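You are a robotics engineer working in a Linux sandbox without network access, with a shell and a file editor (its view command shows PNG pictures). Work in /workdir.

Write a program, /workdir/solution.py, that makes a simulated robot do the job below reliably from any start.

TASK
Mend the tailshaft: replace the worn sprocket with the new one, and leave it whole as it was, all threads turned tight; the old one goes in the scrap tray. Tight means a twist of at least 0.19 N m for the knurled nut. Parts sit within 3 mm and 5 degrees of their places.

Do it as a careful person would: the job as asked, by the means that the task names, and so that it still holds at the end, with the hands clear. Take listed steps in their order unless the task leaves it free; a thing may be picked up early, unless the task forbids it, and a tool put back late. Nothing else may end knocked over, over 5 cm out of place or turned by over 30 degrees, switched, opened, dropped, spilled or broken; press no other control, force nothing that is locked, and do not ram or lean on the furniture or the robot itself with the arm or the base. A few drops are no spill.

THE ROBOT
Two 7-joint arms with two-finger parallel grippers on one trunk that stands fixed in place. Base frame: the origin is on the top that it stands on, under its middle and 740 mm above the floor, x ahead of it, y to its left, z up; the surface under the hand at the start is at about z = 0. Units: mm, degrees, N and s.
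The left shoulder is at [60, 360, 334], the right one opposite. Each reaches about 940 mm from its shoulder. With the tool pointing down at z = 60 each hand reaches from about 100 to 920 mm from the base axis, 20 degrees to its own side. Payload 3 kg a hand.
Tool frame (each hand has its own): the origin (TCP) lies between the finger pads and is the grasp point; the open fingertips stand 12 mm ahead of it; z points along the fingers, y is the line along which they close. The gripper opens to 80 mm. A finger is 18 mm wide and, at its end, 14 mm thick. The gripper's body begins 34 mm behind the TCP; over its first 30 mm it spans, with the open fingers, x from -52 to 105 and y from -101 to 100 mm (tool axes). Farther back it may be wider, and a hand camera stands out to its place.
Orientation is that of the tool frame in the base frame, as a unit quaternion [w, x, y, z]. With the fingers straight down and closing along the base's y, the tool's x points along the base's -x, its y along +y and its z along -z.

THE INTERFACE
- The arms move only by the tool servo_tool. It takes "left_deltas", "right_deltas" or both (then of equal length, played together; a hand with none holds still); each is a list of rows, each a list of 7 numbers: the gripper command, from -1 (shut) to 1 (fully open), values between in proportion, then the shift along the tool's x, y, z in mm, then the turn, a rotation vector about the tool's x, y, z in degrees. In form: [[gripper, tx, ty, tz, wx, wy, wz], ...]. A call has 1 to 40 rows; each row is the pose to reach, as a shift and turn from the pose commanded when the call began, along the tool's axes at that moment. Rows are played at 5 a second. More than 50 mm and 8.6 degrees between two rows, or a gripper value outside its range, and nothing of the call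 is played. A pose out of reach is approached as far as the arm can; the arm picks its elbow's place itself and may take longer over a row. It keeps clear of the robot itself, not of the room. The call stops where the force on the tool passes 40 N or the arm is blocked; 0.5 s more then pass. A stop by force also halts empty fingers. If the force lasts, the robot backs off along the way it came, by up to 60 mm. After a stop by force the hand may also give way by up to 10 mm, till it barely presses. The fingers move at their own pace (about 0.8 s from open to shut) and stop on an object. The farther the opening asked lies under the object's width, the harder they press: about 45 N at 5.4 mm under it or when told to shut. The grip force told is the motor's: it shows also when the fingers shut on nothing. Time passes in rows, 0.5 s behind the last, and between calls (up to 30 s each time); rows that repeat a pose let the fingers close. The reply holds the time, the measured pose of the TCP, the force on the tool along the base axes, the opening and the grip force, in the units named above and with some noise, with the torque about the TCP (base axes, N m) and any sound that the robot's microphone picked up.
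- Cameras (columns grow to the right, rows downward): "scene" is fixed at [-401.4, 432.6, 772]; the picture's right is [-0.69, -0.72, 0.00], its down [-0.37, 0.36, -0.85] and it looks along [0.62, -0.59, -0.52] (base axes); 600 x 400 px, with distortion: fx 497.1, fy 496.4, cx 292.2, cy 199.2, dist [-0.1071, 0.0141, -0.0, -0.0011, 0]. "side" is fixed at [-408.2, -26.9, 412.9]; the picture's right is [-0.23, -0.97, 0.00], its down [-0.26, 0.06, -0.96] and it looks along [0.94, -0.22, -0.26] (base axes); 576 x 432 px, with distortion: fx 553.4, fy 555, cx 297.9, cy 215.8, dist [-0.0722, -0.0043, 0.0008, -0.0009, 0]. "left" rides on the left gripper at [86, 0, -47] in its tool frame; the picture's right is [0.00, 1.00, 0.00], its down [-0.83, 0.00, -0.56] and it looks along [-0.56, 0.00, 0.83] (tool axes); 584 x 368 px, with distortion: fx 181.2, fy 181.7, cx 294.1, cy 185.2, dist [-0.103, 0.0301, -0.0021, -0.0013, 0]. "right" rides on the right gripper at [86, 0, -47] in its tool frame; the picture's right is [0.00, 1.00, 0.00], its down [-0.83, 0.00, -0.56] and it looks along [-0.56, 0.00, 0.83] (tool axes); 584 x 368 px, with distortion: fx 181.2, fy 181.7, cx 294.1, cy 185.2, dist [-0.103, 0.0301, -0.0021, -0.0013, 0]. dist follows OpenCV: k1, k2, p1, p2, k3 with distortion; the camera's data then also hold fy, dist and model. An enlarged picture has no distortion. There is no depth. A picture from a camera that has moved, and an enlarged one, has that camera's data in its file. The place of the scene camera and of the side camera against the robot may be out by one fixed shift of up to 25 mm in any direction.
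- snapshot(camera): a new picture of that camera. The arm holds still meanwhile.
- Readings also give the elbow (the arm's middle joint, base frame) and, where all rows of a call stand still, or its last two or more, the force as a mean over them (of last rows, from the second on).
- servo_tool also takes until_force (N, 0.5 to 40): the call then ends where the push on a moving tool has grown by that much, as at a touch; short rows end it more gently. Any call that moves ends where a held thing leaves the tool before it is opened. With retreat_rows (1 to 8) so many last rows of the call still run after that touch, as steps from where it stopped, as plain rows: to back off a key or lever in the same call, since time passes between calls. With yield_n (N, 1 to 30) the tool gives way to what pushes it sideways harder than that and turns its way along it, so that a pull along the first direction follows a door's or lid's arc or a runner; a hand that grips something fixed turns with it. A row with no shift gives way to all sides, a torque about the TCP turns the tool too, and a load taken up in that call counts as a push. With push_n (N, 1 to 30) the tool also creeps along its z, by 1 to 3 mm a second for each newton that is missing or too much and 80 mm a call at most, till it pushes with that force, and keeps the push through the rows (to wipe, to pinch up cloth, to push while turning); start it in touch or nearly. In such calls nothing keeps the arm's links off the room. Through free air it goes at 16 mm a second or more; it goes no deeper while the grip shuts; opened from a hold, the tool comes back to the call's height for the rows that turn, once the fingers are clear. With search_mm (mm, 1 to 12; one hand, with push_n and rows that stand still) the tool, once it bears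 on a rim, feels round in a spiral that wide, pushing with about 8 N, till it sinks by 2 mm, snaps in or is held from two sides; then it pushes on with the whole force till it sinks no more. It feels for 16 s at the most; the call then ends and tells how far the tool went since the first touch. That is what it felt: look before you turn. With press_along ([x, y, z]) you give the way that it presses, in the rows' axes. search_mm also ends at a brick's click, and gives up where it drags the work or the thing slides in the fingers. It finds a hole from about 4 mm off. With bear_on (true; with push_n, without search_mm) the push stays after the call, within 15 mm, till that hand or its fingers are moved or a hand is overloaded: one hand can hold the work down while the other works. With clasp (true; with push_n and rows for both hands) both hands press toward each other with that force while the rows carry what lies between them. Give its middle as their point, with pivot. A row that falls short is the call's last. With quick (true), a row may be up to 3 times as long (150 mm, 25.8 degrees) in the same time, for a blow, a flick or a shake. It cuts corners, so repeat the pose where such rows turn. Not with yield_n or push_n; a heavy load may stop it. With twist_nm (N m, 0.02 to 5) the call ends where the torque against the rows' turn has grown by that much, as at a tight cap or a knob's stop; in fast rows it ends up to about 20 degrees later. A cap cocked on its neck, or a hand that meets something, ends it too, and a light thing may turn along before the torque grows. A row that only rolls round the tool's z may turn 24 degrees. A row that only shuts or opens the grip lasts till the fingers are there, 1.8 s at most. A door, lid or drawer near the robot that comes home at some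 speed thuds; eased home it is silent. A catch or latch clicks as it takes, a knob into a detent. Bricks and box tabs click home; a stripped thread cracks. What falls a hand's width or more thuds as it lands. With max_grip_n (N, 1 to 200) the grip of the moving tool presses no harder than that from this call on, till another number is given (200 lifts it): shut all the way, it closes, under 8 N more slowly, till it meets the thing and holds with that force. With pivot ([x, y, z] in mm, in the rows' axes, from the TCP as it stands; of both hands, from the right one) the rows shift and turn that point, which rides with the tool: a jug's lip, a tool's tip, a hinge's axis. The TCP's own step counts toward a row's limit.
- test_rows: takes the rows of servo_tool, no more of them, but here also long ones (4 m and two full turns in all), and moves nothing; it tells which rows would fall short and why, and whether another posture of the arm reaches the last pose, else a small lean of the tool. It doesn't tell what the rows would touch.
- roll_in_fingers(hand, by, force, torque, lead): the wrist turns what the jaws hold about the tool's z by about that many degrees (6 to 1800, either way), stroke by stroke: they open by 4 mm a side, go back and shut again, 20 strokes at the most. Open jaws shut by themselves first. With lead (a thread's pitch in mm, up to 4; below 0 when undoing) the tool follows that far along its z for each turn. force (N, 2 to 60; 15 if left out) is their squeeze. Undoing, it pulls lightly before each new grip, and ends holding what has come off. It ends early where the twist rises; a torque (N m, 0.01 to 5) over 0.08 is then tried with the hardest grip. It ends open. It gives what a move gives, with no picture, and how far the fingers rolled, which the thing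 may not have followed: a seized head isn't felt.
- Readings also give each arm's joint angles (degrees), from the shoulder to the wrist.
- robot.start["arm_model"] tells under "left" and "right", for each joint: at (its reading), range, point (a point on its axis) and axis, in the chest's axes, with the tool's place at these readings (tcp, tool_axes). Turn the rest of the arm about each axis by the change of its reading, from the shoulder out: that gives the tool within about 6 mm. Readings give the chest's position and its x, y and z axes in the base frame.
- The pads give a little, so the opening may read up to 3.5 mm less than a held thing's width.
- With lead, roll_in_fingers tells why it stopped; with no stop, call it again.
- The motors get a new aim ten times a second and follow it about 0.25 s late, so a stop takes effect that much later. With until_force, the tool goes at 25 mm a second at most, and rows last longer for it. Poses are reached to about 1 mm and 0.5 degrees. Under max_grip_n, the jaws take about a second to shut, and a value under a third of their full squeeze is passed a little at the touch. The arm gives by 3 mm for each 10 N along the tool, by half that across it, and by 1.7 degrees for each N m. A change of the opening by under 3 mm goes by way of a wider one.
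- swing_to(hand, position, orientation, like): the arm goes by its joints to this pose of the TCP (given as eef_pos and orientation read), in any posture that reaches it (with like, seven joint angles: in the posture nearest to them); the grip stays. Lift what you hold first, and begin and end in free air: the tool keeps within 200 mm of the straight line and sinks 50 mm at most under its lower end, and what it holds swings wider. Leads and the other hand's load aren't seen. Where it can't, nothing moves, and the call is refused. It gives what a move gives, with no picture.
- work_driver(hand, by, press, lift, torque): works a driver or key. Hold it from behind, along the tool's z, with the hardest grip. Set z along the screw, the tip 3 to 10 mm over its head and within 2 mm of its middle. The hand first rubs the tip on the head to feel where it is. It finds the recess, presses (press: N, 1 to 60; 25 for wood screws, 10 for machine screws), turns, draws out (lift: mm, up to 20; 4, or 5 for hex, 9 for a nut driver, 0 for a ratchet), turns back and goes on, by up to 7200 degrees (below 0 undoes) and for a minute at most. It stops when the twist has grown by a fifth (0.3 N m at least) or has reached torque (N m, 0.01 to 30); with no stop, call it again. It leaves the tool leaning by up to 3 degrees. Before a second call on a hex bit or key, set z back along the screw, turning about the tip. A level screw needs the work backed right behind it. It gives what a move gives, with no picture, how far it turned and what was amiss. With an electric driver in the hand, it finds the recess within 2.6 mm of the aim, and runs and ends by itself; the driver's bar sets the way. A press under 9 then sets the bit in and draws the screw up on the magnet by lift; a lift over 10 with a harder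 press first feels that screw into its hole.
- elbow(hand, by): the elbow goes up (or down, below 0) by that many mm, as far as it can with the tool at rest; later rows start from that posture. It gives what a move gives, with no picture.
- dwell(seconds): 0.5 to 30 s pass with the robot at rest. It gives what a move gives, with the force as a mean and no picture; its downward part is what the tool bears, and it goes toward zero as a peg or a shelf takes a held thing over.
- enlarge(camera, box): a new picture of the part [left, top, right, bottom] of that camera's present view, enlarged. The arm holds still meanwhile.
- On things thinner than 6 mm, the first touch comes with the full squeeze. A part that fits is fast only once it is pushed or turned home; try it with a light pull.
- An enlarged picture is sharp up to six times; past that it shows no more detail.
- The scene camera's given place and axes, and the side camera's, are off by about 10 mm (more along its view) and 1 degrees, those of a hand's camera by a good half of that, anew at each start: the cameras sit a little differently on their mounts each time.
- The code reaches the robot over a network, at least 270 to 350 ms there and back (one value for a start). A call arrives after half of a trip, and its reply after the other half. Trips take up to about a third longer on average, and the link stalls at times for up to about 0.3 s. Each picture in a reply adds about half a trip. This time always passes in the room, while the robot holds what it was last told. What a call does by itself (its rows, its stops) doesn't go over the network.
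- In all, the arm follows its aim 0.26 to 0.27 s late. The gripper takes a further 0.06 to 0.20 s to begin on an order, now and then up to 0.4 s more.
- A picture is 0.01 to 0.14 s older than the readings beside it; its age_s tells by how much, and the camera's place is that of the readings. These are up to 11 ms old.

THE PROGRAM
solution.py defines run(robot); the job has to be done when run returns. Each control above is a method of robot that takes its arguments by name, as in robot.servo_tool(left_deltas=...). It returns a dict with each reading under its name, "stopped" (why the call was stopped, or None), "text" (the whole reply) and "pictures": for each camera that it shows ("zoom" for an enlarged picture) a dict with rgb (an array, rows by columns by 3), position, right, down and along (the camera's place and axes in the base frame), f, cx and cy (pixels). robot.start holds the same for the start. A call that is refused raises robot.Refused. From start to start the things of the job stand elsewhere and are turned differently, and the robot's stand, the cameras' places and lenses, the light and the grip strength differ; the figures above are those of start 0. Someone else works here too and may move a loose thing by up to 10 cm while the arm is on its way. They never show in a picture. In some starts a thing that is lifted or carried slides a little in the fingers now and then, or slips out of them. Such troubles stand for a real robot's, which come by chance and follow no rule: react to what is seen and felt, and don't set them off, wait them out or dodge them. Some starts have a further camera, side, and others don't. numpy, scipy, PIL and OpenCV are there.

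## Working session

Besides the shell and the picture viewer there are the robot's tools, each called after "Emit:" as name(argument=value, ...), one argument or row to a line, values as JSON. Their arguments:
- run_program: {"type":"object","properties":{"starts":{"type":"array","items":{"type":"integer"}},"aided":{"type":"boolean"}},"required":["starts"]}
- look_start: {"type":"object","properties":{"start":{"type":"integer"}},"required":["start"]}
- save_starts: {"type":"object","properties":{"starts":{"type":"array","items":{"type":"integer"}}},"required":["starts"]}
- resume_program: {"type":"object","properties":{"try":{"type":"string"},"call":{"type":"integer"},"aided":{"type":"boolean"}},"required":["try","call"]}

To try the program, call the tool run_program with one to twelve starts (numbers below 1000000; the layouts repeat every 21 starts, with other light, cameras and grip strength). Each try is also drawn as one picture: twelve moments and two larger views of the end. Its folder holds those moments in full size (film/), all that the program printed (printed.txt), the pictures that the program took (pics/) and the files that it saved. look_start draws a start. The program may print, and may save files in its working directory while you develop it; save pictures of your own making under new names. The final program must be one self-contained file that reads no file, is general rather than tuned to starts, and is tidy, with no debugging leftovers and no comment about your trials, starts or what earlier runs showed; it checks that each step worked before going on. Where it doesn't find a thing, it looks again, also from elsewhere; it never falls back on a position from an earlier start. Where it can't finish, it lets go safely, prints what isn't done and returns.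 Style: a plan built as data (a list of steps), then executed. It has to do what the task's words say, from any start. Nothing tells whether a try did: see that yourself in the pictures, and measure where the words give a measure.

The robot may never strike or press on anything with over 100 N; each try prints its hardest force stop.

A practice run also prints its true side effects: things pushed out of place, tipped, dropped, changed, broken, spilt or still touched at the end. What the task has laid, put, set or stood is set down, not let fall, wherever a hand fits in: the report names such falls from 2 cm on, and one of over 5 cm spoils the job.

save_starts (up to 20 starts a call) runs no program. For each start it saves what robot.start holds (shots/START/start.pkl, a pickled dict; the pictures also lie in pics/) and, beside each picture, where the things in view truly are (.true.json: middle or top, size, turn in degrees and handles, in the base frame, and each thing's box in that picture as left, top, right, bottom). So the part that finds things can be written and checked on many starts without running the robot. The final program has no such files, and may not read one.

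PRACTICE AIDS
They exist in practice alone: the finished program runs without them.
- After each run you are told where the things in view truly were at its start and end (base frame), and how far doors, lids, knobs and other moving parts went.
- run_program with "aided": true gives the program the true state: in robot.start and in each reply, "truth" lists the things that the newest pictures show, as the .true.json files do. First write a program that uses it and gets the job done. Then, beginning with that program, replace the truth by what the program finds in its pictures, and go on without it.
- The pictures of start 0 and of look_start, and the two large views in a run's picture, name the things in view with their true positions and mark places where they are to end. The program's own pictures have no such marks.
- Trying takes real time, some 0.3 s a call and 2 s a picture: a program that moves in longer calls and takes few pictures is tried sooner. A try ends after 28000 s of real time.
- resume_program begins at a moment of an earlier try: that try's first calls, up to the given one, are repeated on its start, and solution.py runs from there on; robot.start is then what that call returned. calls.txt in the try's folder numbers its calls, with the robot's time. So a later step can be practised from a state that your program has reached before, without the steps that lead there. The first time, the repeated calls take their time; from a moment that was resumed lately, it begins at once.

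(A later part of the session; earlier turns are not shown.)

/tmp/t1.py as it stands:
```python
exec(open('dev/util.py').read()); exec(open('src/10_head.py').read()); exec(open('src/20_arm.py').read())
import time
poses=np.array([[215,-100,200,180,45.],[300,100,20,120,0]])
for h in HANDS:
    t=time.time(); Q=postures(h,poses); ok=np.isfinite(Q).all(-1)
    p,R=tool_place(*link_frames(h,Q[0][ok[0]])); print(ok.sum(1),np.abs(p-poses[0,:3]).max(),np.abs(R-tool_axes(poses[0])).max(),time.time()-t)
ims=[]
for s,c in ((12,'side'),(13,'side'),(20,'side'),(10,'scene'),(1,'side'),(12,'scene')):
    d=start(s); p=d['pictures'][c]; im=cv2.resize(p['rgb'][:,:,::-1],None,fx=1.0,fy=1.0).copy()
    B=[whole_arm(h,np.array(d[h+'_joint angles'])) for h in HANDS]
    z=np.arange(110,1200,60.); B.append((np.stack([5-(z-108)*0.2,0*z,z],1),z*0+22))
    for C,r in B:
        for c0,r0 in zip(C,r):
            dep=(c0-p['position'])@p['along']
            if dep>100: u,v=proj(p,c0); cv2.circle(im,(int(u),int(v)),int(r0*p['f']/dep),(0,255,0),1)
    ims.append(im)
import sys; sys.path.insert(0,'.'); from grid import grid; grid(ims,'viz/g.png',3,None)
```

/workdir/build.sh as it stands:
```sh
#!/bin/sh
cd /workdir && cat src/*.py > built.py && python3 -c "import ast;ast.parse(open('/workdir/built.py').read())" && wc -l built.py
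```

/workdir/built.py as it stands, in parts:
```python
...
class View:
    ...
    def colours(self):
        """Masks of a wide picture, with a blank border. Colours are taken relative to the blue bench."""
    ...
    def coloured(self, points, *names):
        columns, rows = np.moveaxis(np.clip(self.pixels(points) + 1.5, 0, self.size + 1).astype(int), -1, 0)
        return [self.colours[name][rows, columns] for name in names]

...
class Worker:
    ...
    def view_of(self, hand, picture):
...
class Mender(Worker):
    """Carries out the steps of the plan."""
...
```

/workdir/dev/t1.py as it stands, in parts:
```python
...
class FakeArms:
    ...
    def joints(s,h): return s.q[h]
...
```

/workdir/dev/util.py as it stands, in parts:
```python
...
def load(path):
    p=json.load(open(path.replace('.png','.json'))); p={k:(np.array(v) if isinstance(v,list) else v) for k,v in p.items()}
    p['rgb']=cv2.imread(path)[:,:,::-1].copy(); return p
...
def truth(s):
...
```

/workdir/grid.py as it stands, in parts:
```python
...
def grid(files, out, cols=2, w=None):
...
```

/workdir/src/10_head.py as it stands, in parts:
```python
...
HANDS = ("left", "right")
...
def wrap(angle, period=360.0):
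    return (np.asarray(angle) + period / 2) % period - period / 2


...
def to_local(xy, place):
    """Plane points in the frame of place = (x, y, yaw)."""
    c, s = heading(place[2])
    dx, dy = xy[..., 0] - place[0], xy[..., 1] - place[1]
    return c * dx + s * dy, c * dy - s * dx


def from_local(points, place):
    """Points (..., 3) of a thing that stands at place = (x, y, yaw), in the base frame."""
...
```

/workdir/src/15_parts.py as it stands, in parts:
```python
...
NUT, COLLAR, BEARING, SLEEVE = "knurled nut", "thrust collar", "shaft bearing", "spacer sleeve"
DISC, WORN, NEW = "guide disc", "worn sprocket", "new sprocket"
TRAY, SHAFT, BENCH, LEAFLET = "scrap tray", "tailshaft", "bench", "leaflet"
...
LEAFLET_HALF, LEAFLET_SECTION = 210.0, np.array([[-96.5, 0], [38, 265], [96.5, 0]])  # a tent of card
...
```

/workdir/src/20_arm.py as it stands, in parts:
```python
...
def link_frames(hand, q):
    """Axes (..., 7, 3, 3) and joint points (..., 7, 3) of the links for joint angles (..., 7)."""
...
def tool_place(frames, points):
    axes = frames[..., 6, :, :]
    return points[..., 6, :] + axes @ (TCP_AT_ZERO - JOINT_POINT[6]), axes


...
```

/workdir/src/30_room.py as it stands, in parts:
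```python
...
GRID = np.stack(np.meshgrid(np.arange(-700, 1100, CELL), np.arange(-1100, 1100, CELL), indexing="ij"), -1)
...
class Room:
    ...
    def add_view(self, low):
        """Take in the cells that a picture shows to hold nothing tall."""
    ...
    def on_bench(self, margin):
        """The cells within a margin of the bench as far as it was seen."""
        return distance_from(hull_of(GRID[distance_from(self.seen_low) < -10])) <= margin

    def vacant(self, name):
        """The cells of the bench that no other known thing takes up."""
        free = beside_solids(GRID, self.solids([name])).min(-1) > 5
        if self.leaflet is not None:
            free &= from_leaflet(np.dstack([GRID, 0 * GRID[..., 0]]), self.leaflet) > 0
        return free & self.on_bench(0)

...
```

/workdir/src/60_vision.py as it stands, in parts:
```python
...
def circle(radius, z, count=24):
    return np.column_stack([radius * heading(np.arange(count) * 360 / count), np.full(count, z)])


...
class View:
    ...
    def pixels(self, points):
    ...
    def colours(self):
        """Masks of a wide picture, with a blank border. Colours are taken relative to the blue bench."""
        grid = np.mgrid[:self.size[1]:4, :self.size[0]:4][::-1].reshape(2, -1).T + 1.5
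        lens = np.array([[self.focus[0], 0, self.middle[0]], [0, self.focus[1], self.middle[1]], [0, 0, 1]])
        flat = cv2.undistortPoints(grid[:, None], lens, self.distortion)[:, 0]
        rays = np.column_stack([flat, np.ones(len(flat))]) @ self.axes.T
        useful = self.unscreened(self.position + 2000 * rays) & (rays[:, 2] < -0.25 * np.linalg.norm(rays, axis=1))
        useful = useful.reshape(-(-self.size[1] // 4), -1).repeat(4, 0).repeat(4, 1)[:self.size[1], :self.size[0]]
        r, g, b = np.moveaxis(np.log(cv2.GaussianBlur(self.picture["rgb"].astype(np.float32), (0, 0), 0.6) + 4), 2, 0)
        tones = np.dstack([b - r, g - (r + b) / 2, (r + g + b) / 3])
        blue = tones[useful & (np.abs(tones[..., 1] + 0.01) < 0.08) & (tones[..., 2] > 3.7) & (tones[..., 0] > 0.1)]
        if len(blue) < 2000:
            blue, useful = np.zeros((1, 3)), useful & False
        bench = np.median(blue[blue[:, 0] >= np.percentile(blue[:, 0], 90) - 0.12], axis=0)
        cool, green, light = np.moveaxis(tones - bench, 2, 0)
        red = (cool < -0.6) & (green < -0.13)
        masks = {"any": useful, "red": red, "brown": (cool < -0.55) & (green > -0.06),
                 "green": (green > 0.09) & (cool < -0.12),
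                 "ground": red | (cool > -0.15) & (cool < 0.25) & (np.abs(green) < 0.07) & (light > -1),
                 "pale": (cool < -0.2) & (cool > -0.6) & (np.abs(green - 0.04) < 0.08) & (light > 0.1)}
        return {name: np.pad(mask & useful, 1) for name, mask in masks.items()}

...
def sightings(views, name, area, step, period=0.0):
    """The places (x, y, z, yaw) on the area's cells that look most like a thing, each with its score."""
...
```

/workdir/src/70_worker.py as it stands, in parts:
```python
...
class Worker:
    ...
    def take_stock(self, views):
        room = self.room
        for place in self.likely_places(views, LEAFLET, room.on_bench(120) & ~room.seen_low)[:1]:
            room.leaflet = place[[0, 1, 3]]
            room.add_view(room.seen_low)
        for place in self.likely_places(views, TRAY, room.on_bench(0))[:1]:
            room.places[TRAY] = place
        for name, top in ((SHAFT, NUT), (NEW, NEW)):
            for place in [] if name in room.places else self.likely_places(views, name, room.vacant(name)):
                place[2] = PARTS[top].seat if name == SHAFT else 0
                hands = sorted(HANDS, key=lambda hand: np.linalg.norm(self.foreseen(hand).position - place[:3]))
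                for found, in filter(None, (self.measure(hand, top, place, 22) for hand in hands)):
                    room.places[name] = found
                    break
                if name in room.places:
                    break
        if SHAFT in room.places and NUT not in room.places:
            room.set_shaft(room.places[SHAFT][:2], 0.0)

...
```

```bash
''','''        inside = hull_of(np.vstack(self.indoors + [GRID[distance_from(self.seen_low) < -10]]))
        self.from_walls = distance_from(~inside)
''')
sub('src/30_room.py','''def beyond(''','''def hull_of(points):
    """The mask of the cells within the convex hull of the points."""
    mask = np.zeros(GRID.shape[:2], np.uint8)
    if len(points):
        cells = np.round((points - GRID[0, 0]) / CELL).astype(np.int32)[:, ::-1]
        cv2.fillConvexPoly(mask, cv2.convexHull(cells), 1)
    return mask > 0


def beyond(''')
sub('src/30_room.py','''    def on_shaft(self, name):
        return (name in self.places and SHAFT in self.places
                and np.hypot(*(self.places[name] - self.places[SHAFT])[:2]) < 8)
''','''    def at_shaft(self, place):
        return SHAFT in self.places and bool(np.hypot(*(place - self.places[SHAFT])[:2]) < 8)

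    def on_shaft(self, name):
        return name in self.places and self.at_shaft(self.places[name])

    def in_tray(self, place):
        return bool((np.abs(to_local(place, self.places[TRAY][[0, 1, 3]])) < TRAY_HALF).all())
''')
sub('src/30_room.py','''        beside = beside_solids(spots, solids) - radius
''','''        solids = np.vstack([solids] + [[*spot, 0, 0, 0, 50, TRAY_RIM] for spot in self.taken])
        beside = beside_solids(spots, solids) - radius
''')
sub('src/40_plan.py','''        line, crowding = line[np.isfinite(crowding)], crowding[np.isfinite(crowding)]
        if not len(line):
            return []
''','''        open_ways = np.nonzero(np.isfinite(crowding))[0]
        if not len(open_ways):
            return []
        open_ways = open_ways[::-(-len(open_ways) // 24)]
        line, crowding = line[open_ways], crowding[open_ways]
''')
sub('src/40_plan.py',"np.arange(0, 121, 6.0)","np.arange(0, 85, 6.0)")
sub('src/50_motion.py','''    def swing(''','''    def twist(self, hand, angle, torque):
        """Turn the nut on by an angle, or till it is tight; gives the reason for a stop."""
        reply = self.call("roll_in_fingers", hand=hand, by=float(angle), force=25, lead=PITCH, torque=torque)
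        self.aim[hand], self.opening[hand] = self.place(hand), self.width(hand)
        return reply["stopped"]

    def swing(''')
sub('src/60_vision.py','''        at, ahead = (self.pixels(from_local(points, places[:, [0, 1, 3]]) + places[:, None, 2:3] * UP)
                     for points''','''        at, ahead = (self.pixels(placed(points, places))
                     for points''')
sub('src/60_vision.py',"self.sees(from_local(outline[:, :3], place[[0, 1, 3]]) + place[2] * UP)","self.sees(placed(outline[:, :3], place))")
sub('src/80_job.py',"np.hypot(*(here - room.places[SHAFT][0])[:2]) < 30","np.hypot(*(here[:2] - room.places[SHAFT][:2])) < 30")
E
./build.sh
cat > dev/log.py <<'E'


# ======== development logging (not part of the solution)
import pickle, time, traceback
np.set_printoptions(precision=1,suppress=True,linewidth=200)
LOG=open('log.txt','w'); PICS=[]; STATE=dict(t=0,truth=None,cpu=time.process_time())
def say(*a): print(f"{STATE['t']:6.1f}",*a,file=LOG,flush=True)
def f1(x): return '['+' '.join(f'{v:.1f}' for v in np.ravel(x))+']'
_call=Arms.call
def _logged_call(self,method,**k):
    cpu=time.process_time()-STATE['cpu']
    try: r=_call(self,method,**k)
    except self.robot.Refused as e:
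        say('  REFUSED',method,str(e)[:200]); raise
    finally: STATE['cpu']=time.process_time()
    STATE['t']=r.get('t',STATE['t']); STATE['n']=STATE.get('n',0)+1
    if r.get('truth'): STATE['truth']=r['truth']
    h=k.get('hand') or k.get('camera') or ('left' if 'left_deltas' in k else 'right' if 'right_deltas' in k else STATE.get('h','left')); STATE['h']=h
    opts={a:(b if not isinstance(b,list) else len(b)) for a,b in k.items() if a not in('hand','camera','position','orientation','like','press_along','box')}
    extra=''
    if method=='test_rows': extra=' '.join(l for l in r['text'].split('\n') if 'short' in l)[:150]
    elif method in('snapshot','enlarge'):
        p=r['pictures'].get('zoom') or r['pictures'][h]; PICS.append(dict(hand=h,pic=p,t=STATE['t'],truth=r.get('truth'),tool=self.place(h),width=self.width(h),joints={x:self.joints(x) for x in HANDS},matches=[])); extra=f'pic {len(PICS)-1}'
    else:
        extra=f"{f1(self.pose(h))} w {self.width(h):.1f} F {f1(r[h+'_wrist_force'])}"
        if method=='swing_to': extra+=f' q {self.joints(h).round().astype(int).tolist()}'
        if method=='roll_in_fingers': extra+=f" rolled {r.get('fingers rolled')} q7 {self.joints(h)[6]:.0f}"
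        odd=[l for l in r['text'].split('\n') if any(w in l for w in('sound','heard','out of reach','microphone'))]
        if odd: extra+=' !! '+' '.join(odd)[:160]
    say(f"  #{STATE['n']}",method,h[0],' '.join(f'{a.replace("left_","").replace("right_","")}={b}' for a,b in opts.items()),extra,('STOP '+r['stopped'][:170].replace('the force on the tool changed by as much as was asked; the commanded pose now lies on the row\'s line, as far along as the tool got','touch')) if r.get('stopped') else '',f'cpu {cpu:.1f}' if cpu>0.5 else '')
    return r
Arms.call=_logged_call
def true_of(name):
    name=NUT if name==SHAFT else name
    t=[x for x in (STATE['truth'] or []) if x['name']==name and 'centre' in x and not(name==DISC and abs(x['centre'][2]-32)<1 and x['centre'][2]>20)]
    return f"true {t[0]['centre']} yaw {t[0]['yaw']} tilt {t[0].get('tilt')}" if t else ''
_outline=outline_of
def outline_of(name):
    STATE['name']=name; return _outline(name)
_match=View.match
def _logged_match(self,outline,place,*a,**k):
    p,q=_match(self,outline,place,*a,**k); n=STATE['name']
    say('    match',n,'from',f1(place),'->',f1(p),f'q {q:.2f}',true_of(n))
    if PICS: PICS[-1]['matches'].append((n,place.copy(),p.copy(),q,a)); PICS[-1]['screens']=self.screens; PICS[-1]['campos']=self.position; PICS[-1]['camaxes']=self.axes
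    return p,q
View.match=_logged_match
_sightings=sightings
def sightings(views,name,*a):
    r=_sightings(views,name,*a); say('    sightings',name,len(views),'views',[f'{f1(p)} {s:.2f}' for p,s in r],true_of(name)); return r
_fit_mount=fit_mount
def fit_mount(*a):
    r=_fit_mount(*a); say('    mount',np.round(r[0],2).tolist(),np.round(r[1],2).tolist(),f'miss {r[2]:.2f}'); return r
def _wrap(cls,name,show):
    f=getattr(cls,name)
    def g(self,*a,**k):
        say(name,show(self,*a,**k))
        try: return f(self,*a,**k)
        except Trouble as e: say('TROUBLE in',name,':',e); raise
    setattr(cls,name,g); return g
_wrap(Mender,'pick',lambda s,h,st:f'{h.name} {h.hand} tilt {h.grasp.tilt} w {h.grasp.width} pose {f1(st.pose)} cost {st.cost:.0f}')
_wrap(Worker,'approach',lambda s,st:f'{st.hand} {f1(st.pose)} rise {st.rise:.0f} cost {st.cost:.0f}')
for _n in('set_down','search','confirm','slide_on','unscrew','start_nut','recover','feel_in','wriggle','calibrate'): _wrap(Mender,_n,lambda s,*a:str(a))
_run=run
def run(robot):
    global PLAN
    def step(text,action):
        def g(m,*a):
            STATE['m']=m; say('=====',text); return action(m,*a)
        return g
    PLAN=[(t,step(t,f),a) for t,f,a in (CUT(PLAN) if 'CUT' in globals() else PLAN)]
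    try: _run(robot)
    except Exception: say(traceback.format_exc()); print(traceback.format_exc()[-600:])
    finally:
        m=STATE.get('m'); say('end',m and {k:f1(v) for k,v in m.room.places.items()},m and m.room.leaflet)
        for p in PICS: p['pic']=dict(p['pic'],rgb=cv2.imencode('.jpg',p['pic']['rgb'],[1,97])[1]) if globals().get('JPG') else p['pic']
        pickle.dump(dict(pics=PICS,low=m and m.room.seen_low,mounts=m and m.mounts,places=m and m.room.places,leaflet=m and m.room.leaflet,start={h:robot.start['pictures'][h] for h in HANDS},start_joints={h:robot.start[h+'_joint angles'] for h in HANDS}),open('log.pkl','wb'))
E
cat > mk.sh <<'E'
#!/bin/sh
# usage: ./mk.sh [extra python appended]
cd /workdir && ./build.sh && (cat built.py dev/log.py; echo "$1") > solution.py
E
chmod +x mk.sh; ./mk.sh "CUT=lambda p:p[:1]"
```

```text
1590 built.py
1590 built.py
```

Emit:
run_program(
  starts=[5,11,9],
  aided=true,
)

```text
start 5: the program ran to its end; ended at 8 s after 6 calls; force stops 0; side effects: none; picture: runs/016_start5/film.png
truly, at the start (base frame, mm): guide disc middle [215.0, -100.0, 32.0], turned -90.0 degrees; new sprocket middle [200.0, 51.0, 14.0], turned -117.0 degrees; guide disc middle [215.0, -100.0, 72.0], turned -90.0 degrees; spacer sleeve middle [215.0, -100.0, 86.0], turned -90.0 degrees; shaft bearing middle [215.0, -100.0, 100.0], turned -90.0 degrees; thrust collar middle [215.0, -100.0, 110.0], turned -90.0 degrees; knurled nut middle [215.0, -100.0, 122.0], turned -90.0 degrees; worn sprocket middle [215.0, -100.0, 52.0], turned -90.0 degrees; scrap tray top [276.0, -343.0, 4.0], turned -110.0 degrees; leaflet middle [548.0, -15.0, 133.0], turned -92.0 degrees; scrap tray middle [276.0, -343.0, 15.0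], turned -110.0 degrees
truly, at the end (base frame, mm): guide disc middle [215.0, -100.0, 32.0], turned -90.0 degrees; new sprocket middle [200.0, 51.0, 14.0], turned -117.0 degrees; guide disc middle [215.0, -100.0, 72.0], turned -90.0 degrees; spacer sleeve middle [215.0, -100.0, 86.0], turned -90.0 degrees; shaft bearing middle [215.0, -100.0, 100.0], turned -90.0 degrees; thrust collar middle [215.0, -100.0, 110.0], turned -90.0 degrees; knurled nut middle [215.0, -100.0, 122.0], turned -90.0 degrees; worn sprocket middle [215.0, -100.0, 52.0], turned -90.0 degrees; scrap tray top [276.0, -343.0, 4.0], turned -110.0 degrees
The tailshaft is mended.

start 11: the program ran to its end; ended at 8 s after 6 calls; force stops 0; side effects: none; picture: runs/016_start11/film.png
truly, at the start (base frame, mm): guide disc middle [223.0, 202.0, 32.0], turned -135.0 degrees; new sprocket middle [310.0, 338.0, 14.0], turned 168.0 degrees; guide disc middle [223.0, 202.0, 72.0], turned -135.0 degrees; spacer sleeve middle [223.0, 202.0, 86.0], turned -135.0 degrees; shaft bearing middle [223.0, 202.0, 100.0], turned -135.0 degrees; thrust collar middle [223.0, 202.0, 110.0], turned -135.0 degrees; knurled nut middle [223.0, 202.0, 122.0], turned -135.0 degrees; worn sprocket middle [223.0, 202.0, 52.0], turned -135.0 degrees; scrap tray top [66.0, 162.0, 4.0], turned -138.0 degrees
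truly, at the end (base frame, mm): guide disc middle [223.0, 202.0, 32.0], turned -135.0 degrees; new sprocket middle [310.0, 338.0, 14.0], turned 168.0 degrees; guide disc middle [223.0, 202.0, 72.0], turned -135.0 degrees; spacer sleeve middle [223.0, 202.0, 86.0], turned -135.0 degrees; shaft bearing middle [223.0, 202.0, 100.0], turned -135.0 degrees; thrust collar middle [223.0, 202.0, 110.0], turned -135.0 degrees; knurled nut middle [223.0, 202.0, 122.0], turned -135.0 degrees; worn sprocket middle [223.0, 202.0, 52.0], turned -135.0 degrees; scrap tray top [66.0, 162.0, 4.0], turned -138.0 degrees
The tailshaft is mended.

start 9: the program ran to its end; ended at 8 s after 6 calls; force stops 0; side effects: none; picture: runs/016_start9/film.png
truly, at the start (base frame, mm): guide disc middle [131.0, 11.0, 32.0], turned 45.0 degrees; new sprocket middle [36.0, -161.0, 14.0], turned -75.0 degrees; guide disc middle [131.0, 11.0, 72.0], turned 45.0 degrees; spacer sleeve middle [131.0, 11.0, 86.0], turned 45.0 degrees; shaft bearing middle [131.0, 11.0, 100.0], turned 45.0 degrees; thrust collar middle [131.0, 11.0, 110.0], turned 45.0 degrees; knurled nut middle [131.0, 11.0, 122.0], turned 45.0 degrees; worn sprocket middle [131.0, 11.0, 52.0], turned 45.0 degrees; scrap tray top [303.0, 79.0, 4.0], turned 81.0 degrees
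truly, at the end (base frame, mm): guide disc middle [131.0, 11.0, 32.0], turned 45.0 degrees; new sprocket middle [36.0, -161.0, 14.0], turned -75.0 degrees; guide disc middle [131.0, 11.0, 72.0], turned 45.0 degrees; spacer sleeve middle [131.0, 11.0, 86.0], turned 45.0 degrees; shaft bearing middle [131.0, 11.0, 100.0], turned 45.0 degrees; thrust collar middle [131.0, 11.0, 110.0], turned 45.0 degrees; knurled nut middle [131.0, 11.0, 122.0], turned 45.0 degrees; worn sprocket middle [131.0, 11.0, 52.0], turned 45.0 degrees; scrap tray top [303.0, 79.0, 4.0], turned 81.0 degrees; scrap tray middle [303.0, 79.0, 15.0], turned 81.0 degrees
The tailshaft is mended.
```

```bash
cd /workdir; for s in 5 11 9; do cut -c1-260 runs/016_start$s/log.txt; done
```

```text
   0.0 ===== find the things
   0.0 approach left [290.0 190.0 440.0 160.0 34.0] rise 0 cost 3
   2.1   #1 swing_to l  [289.5 190.5 440.1 160.2 34.0] w 79.8 F [0.1 -0.4 -0.2] q [33, -27, -2, 128, 6, 112, 13]  
   2.1   #2 snapshot l  pic 0  
   2.1 approach right [290.0 -190.0 440.0 -180.0 34.0] rise 0 cost 3
   4.7   #3 swing_to r  [289.6 -189.5 440.4 179.9 34.0] w 80.1 F [0.0 0.6 0.7] q [22, -29, 3, 130, 15, 110, 25]  
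   4.7   #4 snapshot r  pic 1  
   4.7     sightings leaflet 4 views ['[-181.0 -140.0 0.0 90.3] 0.72', '[-177.0 -206.0 0.0 88.7] 0.71', '[-176.0 -321.5 0.0 90.2] 0.67', '[-3.8 -382.2 0.0 266.8] 0.62'] 
   4.7     sightings scrap tray 4 views ['[273.5 -332.8 0.0 70.1] 0.88', '[266.8 -348.5 0.0 70.1] 0.70', '[261.5 -333.5 0.0 66.9] 0.65', '[280.0 -313.2 0.0 70.6] 0.59'] 
   4.7     sightings tailshaft 4 views ['[214.3 -92.2 0.0 0.0] 1.08', '[214.5 -90.5 0.0 0.0] 1.04', '[209.5 -100.0 0.0 0.0] 0.95', '[220.0 -70.0 0.0 0.0] 0.70'] true [215.0, -100.0, 122.0] yaw -90.0 tilt 0
   4.7   #5 enlarge r  pic 2  cpu 1.3
   4.7     match knurled nut from [214.3 -92.2 114.5 0.0] -> [216.7 -89.3 117.9 0.0] q 0.82 true [215.0, -100.0, 122.0] yaw -90.0 tilt 0
   4.7     sightings new sprocket 4 views ['[193.0 64.5 0.0 0.0] 1.37', '[199.5 59.5 0.0 0.0] 1.31', '[196.8 55.5 0.0 0.0] 1.25', '[199.0 70.0 0.0 0.0] 1.16'] true [200.0, 51.0, 14.0] yaw -117.0 tilt 0
   4.7   #6 enlarge l  pic 3  
   4.7     match new sprocket from [193.0 64.5 0.0 0.0] -> [197.9 61.0 27.1 -26.4] q 0.61 true [200.0, 51.0, 14.0] yaw -117.0 tilt 0
   4.7 end {'scrap tray': '[273.5 -332.8 0.0 70.1]', 'tailshaft': '[216.5 -88.5 0.0 0.0]', 'new sprocket': '[195.0 52.8 0.0 -26.4]', 'knurled nut': '[216.5 -88.5 114.5 0.0]', 'thrust collar': '[216.5 -88.5 106.0 0.0]', 'shaft bearing': '[216.5 -88.5 94.0 0.0]'
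   0.0 ===== find the things
   0.0 approach left [240.0 190.0 440.0 160.0 34.0] rise 0 cost 4
   2.8   #1 swing_to l  [239.9 190.1 440.2 159.9 33.7] w 80.1 F [0.1 -0.8 -0.7] q [33, -34, 1, 134, 9, 113, 15]  
   2.8   #2 snapshot l  pic 0  
   2.8 approach right [290.0 -190.0 440.0 -160.0 34.0] rise 0 cost 3
   5.3   #3 swing_to r  [290.0 -189.8 440.1 -159.9 33.8] w 79.9 F [-0.6 0.3 -0.4] q [33, -27, -2, 128, 6, 112, 12]  
   5.3   #4 snapshot r  pic 1  
   5.3     sightings leaflet 4 views ['[524.0 55.0 0.0 229.4] 0.78', '[-383.5 131.5 0.0 43.0] 0.76', '[-434.5 74.5 0.0 43.7] 0.72', '[47.0 486.0 0.0 270.2] 0.64'] 
   5.3     sightings scrap tray 4 views ['[72.5 160.0 0.0 42.5] 0.85', '[78.5 166.0 0.0 42.5] 0.69', '[55.5 143.0 0.0 42.7] 0.61', '[57.5 175.5 0.0 42.5] 0.58'] 
   5.3     sightings tailshaft 4 views ['[221.5 200.5 0.0 0.0] 1.01', '[222.5 192.5 0.0 0.0] 0.96', '[225.8 206.8 0.0 0.0] 0.84', '[222.7 173.7 0.0 0.0] 0.72'] true [223.0, 202.0, 122.0] yaw -135.0 tilt 0
   5.3   #5 enlarge l  pic 2  cpu 1.2
   5.3     match knurled nut from [221.5 200.5 114.5 0.0] -> [229.0 201.9 92.1 0.0] q 0.83 true [223.0, 202.0, 122.0] yaw -135.0 tilt 0
   5.3     sightings new sprocket 4 views ['[314.7 343.2 0.0 0.0] 1.35', '[314.5 338.8 0.0 0.0] 1.35', '[310.5 336.0 0.0 0.0] 1.26', '[319.8 345.5 0.0 0.0] 1.19'] true [310.0, 338.0, 14.0] yaw 168.0 tilt 0
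   5.3   #6 enlarge l  pic 3  
   5.3     match new sprocket from [314.7 343.2 0.0 0.0] -> [310.9 333.1 7.5 -11.9] q 0.67 true [310.0, 338.0, 14.0] yaw 168.0 tilt 0
   5.3 end {'scrap tray': '[72.5 160.0 0.0 42.5]', 'tailshaft': '[227.3 202.1 0.0 0.0]', 'new sprocket': '[312.6 335.0 0.0 -11.9]', 'knurled nut': '[227.3 202.1 114.5 0.0]', 'thrust collar': '[227.3 202.1 106.0 0.0]', 'shaft bearing': '[227.3 202.1 94.0 0.0]',
   0.0 ===== find the things
   0.0 approach left [290.0 190.0 440.0 160.0 34.0] rise 0 cost 3
   2.1   #1 swing_to l  [289.6 189.8 439.6 160.0 33.8] w 80.2 F [1.3 0.3 -0.1] q [33, -27, -1, 128, 6, 112, 13]  
   2.1   #2 snapshot l  pic 0  
   2.1 approach right [290.0 -190.0 440.0 -160.0 34.0] rise 0 cost 3
   4.8   #3 swing_to r  [290.4 -190.1 440.1 -160.0 34.0] w 79.9 F [0.1 0.3 -1.0] q [33, -27, -2, 128, 6, 112, 12]  
   4.8   #4 snapshot r  pic 1  
   4.8     sightings leaflet 4 views ['[-49.0 472.0 0.0 116.9] 0.66', '[-164.0 137.0 0.0 180.4] 0.62', '[-193.0 256.0 0.0 325.0] 0.61', '[-53.5 206.5 0.0 273.2] 0.60'] 
   4.8     sightings scrap tray 4 views ['[305.0 85.0 0.0 80.9] 0.78', '[308.0 104.5 0.0 80.1] 0.59', '[291.5 80.5 0.0 71.3] 0.57', '[288.5 70.0 0.0 -7.2] 0.55'] true [303.0, 79.0, 15.0] yaw 81.0 tilt 0
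   4.8     sightings tailshaft 4 views ['[133.2 11.8 0.0 0.0] 1.23', '[841.0 782.3 0.0 0.0] 1.22', '[834.2 776.4 0.0 0.0] 1.15', '[880.0 801.0 0.0 0.0] 1.08'] true [131.0, 11.0, 122.0] yaw 45.0 tilt 0
   4.8   #5 enlarge l  pic 2  cpu 1.4
   4.8     match knurled nut from [133.2 11.8 114.5 0.0] -> [129.2 6.9 92.1 0.0] q 0.82 true [131.0, 11.0, 122.0] yaw 45.0 tilt 0
   4.8     sightings new sprocket 4 views ['[43.3 -158.1 0.0 0.0] 1.40', '[37.3 -157.9 0.0 0.0] 1.40', '[37.0 -164.5 0.0 0.0] 1.24', '[-425.0 -93.4 0.0 0.0] 0.96'] true [36.0, -161.0, 14.0] yaw -75.0 tilt 0
   4.8   #6 enlarge r  pic 3  
   4.8     match new sprocket from [43.3 -158.1 0.0 0.0] -> [48.3 -165.1 25.0 14.8] q 0.67 true [36.0, -161.0, 14.0] yaw -75.0 tilt 0
   4.8 end {'scrap tray': '[305.0 85.0 0.0 80.9]', 'tailshaft': '[135.5 17.4 0.0 0.0]', 'new sprocket': '[37.8 -163.0 0.0 14.8]', 'knurled nut': '[135.5 17.4 114.5 0.0]', 'thrust collar': '[135.5 17.4 106.0 0.0]', 'shaft bearing': '[135.5 17.4 94.0 0.0]', 'spa
```

```bash
cd /workdir; for s in 5 11 9; do cp runs/016_start$s/log.pkl data/sv_$s.pkl; done
cat > dev/sv.py <<'E'
exec(open('/workdir/dev/t1.py').read().split("if __name__")[0])
np.set_printoptions(precision=1,suppress=True,linewidth=160)
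class FakeRobot:
    def __init__(s,st): s.start=st
def set_state(w,joints,tool=None,hand=None):
    r=dict(w.arms.reply)
    for h in HANDS:
        r[h+'_joint angles']=joints[h]; p,R=tool_place(*link_frames(h,np.array(joints[h])))
        if h==hand: p,R=tool
        x,y,z,ww=Rotation.from_matrix(R).as_quat(); r[h+'_eef_pos']=p; r[h+'_orientation']=[ww,x,y,z]
    w.arms.reply=r
def views_of(s):
    w=Mender(FakeRobot(start_of(s))); views=[w.view_of(h,w.first_pictures[h][0]) for h in HANDS]
    import os
    if os.path.exists(f'data/sv_{s}.pkl'): L=[e for e in pickle.load(open(f'data/sv_{s}.pkl','rb'))['pics'] if e['pic']['f']<200]
    else: L=[e for e in pickle.load(open(f'data/survey_{s}.pkl','rb')) if e['tag']=='survey']
    for e in L: set_state(w,e['joints'],e['tool'],e['hand']); views.append(w.view_of(e['hand'],e['pic']))
    for v in views: w.room.add_view(v.coloured(np.dstack([GRID,0*GRID[...,0]]),'ground')[0])
    return w,views
def show(v):
    im=v.picture['rgb'][...,::-1].astype('f4'); c={k:m[1:-1,1:-1] for k,m in v.colours.items()}
    o=im*0.6; o[~c['any']]*=0.3
    for k,col in (('ground',(120,40,0)),('pale',(90,90,90)),('red',(0,0,120)),('brown',(0,150,200)),('green',(0,150,0))): o[c[k]]+=col
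    return np.clip(o,0,255).astype('u1')
if __name__=='__main__':
    rows=[]
    for s in (5,9,11,2):
        w,views=views_of(s); rows.append(np.hstack([show(v) for v in views[:4]]))
    cv2.imwrite('viz/a.png',cv2.resize(np.vstack(rows),None,fx=.85,fy=.85,interpolation=cv2.INTER_AREA))
E
python3 dev/sv.py
```

```text
(no output)
```

View /workdir/viz/a.png

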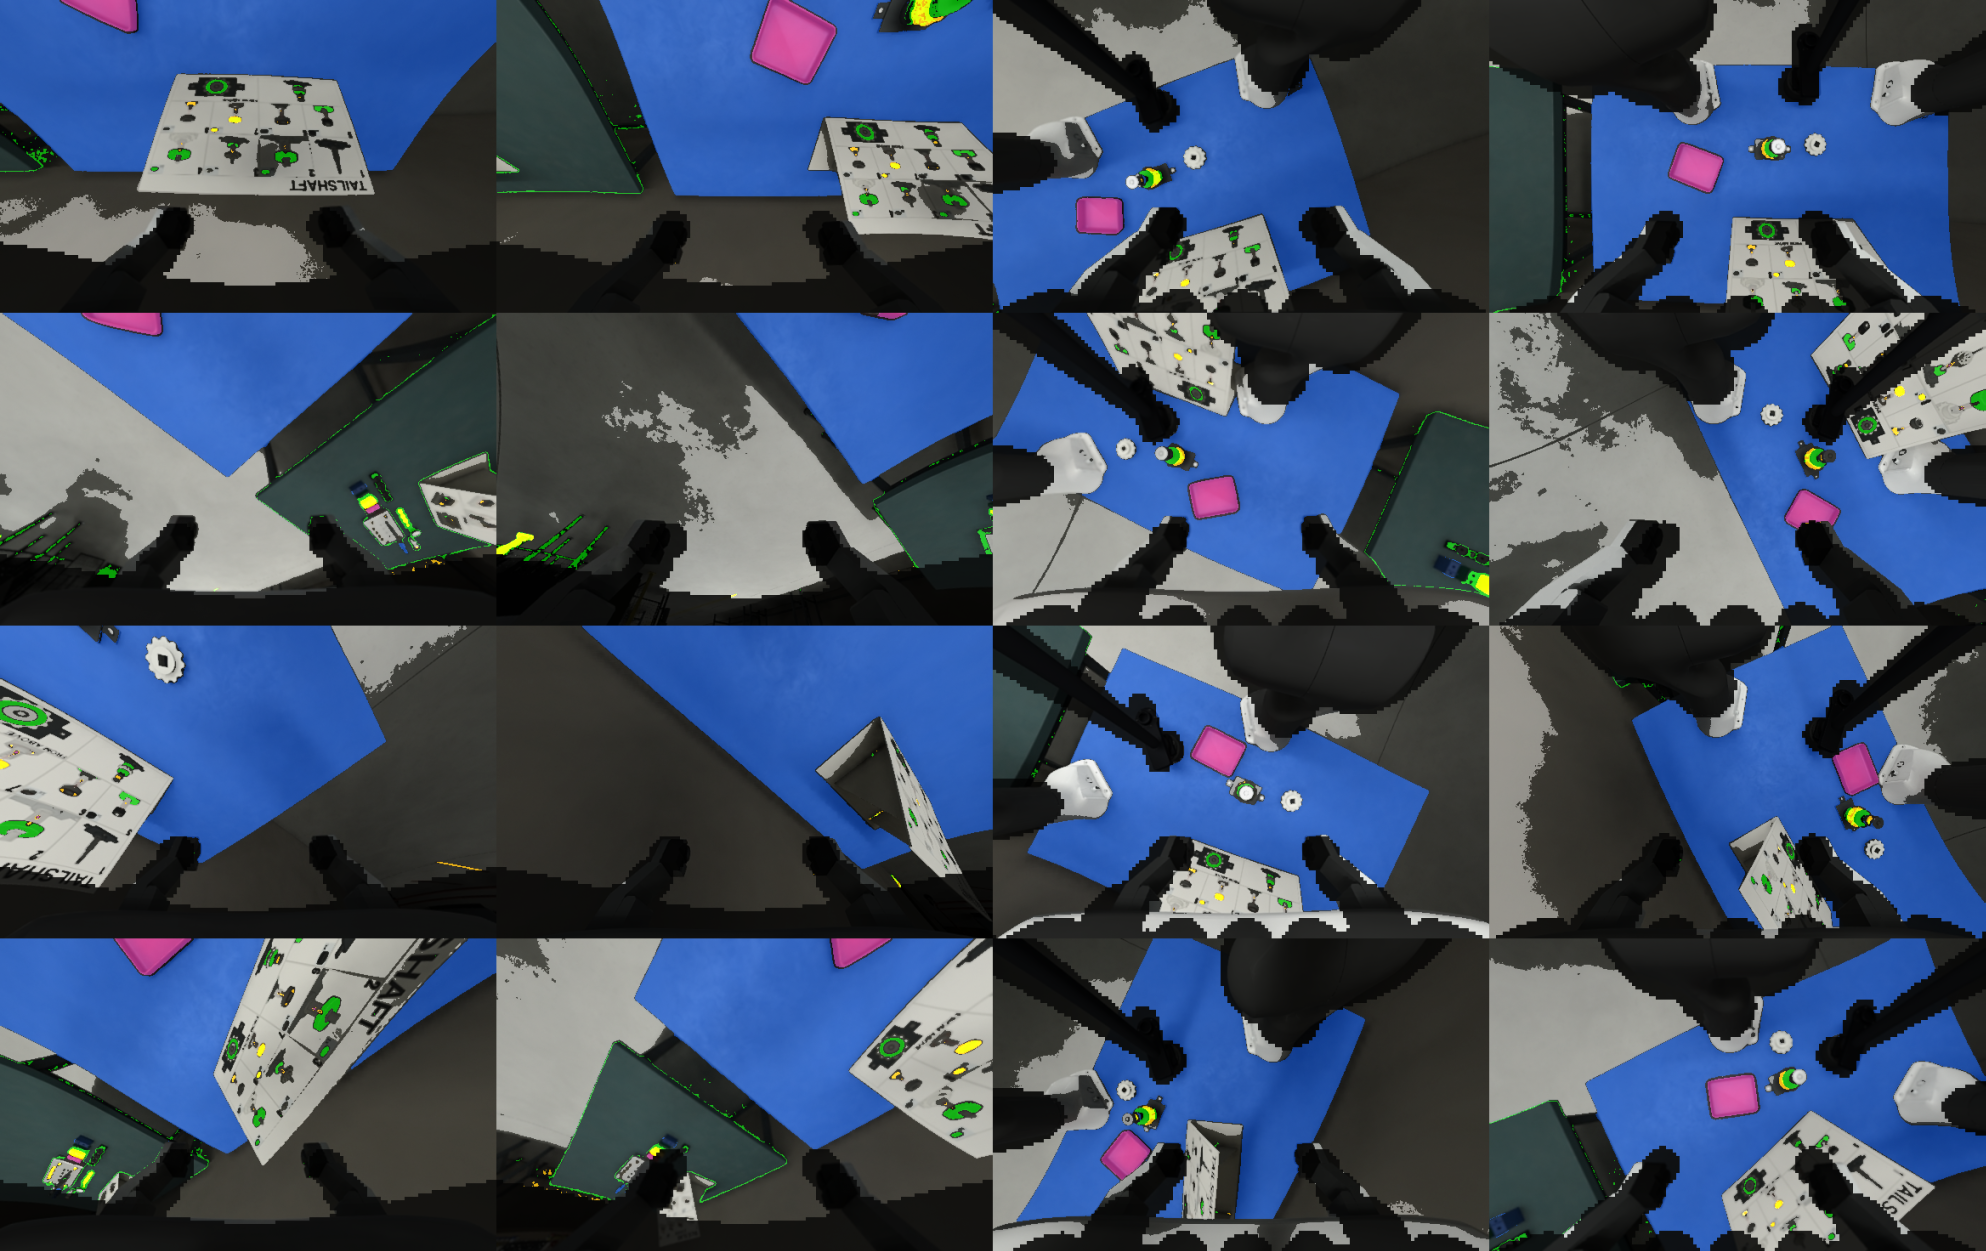

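```bash
cd /workdir; cat > sub.py <<'E'
def sub(f,a,b):
    f='/workdir/src/'+f if '/' not in f else f
    s=open(f).read(); assert s.count(a)>=1,(f,a); open(f,'w').write(s.replace(a,b,1))
E
python3 - <<'E'
from sub import sub
sub('70_worker.py',"room.on_bench(120) & ~room.seen_low)","room.on_bench(-40) & ~room.seen_low & (room.under_robot > 70))")
sub('60_vision.py',"        useful = useful.reshape(","        useful &= grid[:, 1] < 0.85 * self.size[1]  # the gripper's body fills the rest\n        useful = useful.reshape(")
E
./build.sh; cat > dev/sv2.py <<'E'
exec(open('/workdir/dev/sv.py').read().split("if __name__")[0])
tiles=[]
for s in (0,1,2,3,5,7,8,9,11,13,15,18):
    w,views=views_of(s); T=truth(s); room=w.room; t=time.time()
    f=sightings(views,LEAFLET,room.on_bench(-40)&~room.seen_low&(room.under_robot>70),30,360); L=T.get('leaflet')
    print(s,'leaflet',[(p[[0,1,3]].round().tolist(),round(q,2)) for p,q in f[:2]],'err',L and (np.array(to_local(f[0][0][:2],(*L[0],L[1]))).round(),wrap(f[0][0][3]-L[1]).round(1)),round(time.time()-t,1))
    room.leaflet=f[0][0][[0,1,3]]; room.add_view(room.seen_low)
    f2=sightings(views,TRAY,room.on_bench(0),15,180); L=T['scrap tray']; print('   tray',f2[0][0][:2]-L[0],wrap(f2[0][0][3]-L[1],180).round(1),[round(q,2) for p,q in f2],end=' '); room.places[TRAY]=f2[0][0]
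    for n,k in ((SHAFT,NUT),(NEW,NEW)):
        f2=sightings(views,n,room.vacant(n),5); print(n,[((p[:2]-T[k][0]).round().astype(int).tolist(),float(round(q,2))) for p,q in f2[::3]],end=' ')
    print()
    if s in(2,5,9,11,13,7):
      for v in views[2:4]:
        im=v.picture['rgb'][...,::-1].copy(); P=np.array([[x,*yz] for x in(-210,210) for yz in LEAFLET_SECTION])
        for i,j in((0,1),(1,2),(3,4),(4,5),(0,3),(1,4),(2,5)):
            for u in v.pixels(from_local(np.linspace(P[i],P[j],25),room.leaflet)): cv2.circle(im,tuple(np.clip(u,-9,999).astype(int).tolist()),1,(0,255,255),-1)
        tiles.append(im)
cv2.imwrite('viz/a.png',cv2.resize(np.vstack([np.hstack(tiles[i:i+4]) for i in (0,4,8)]),None,fx=.85,fy=.85,interpolation=cv2.INTER_AREA))
E
python3 dev/sv2.py
```

```text
1591 built.pyTraceback (most recent call last):
  File "/workdir/dev/sv2.py", line 1, in <module>
    exec(open('/workdir/dev/sv.py').read().split("if __name__")[0])
    ~~~~^^^^^^^^^^^^^^^^^^^^^^^^^^^^^^^^^^^^^^^^^^^^^^^^^^^^^^^^^^^
  File "<string>", line 1
    exec(open('/workdir/dev/t1.py').read().split("
                                                 ^
SyntaxError: unterminated string literal (detected at line 1)
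```

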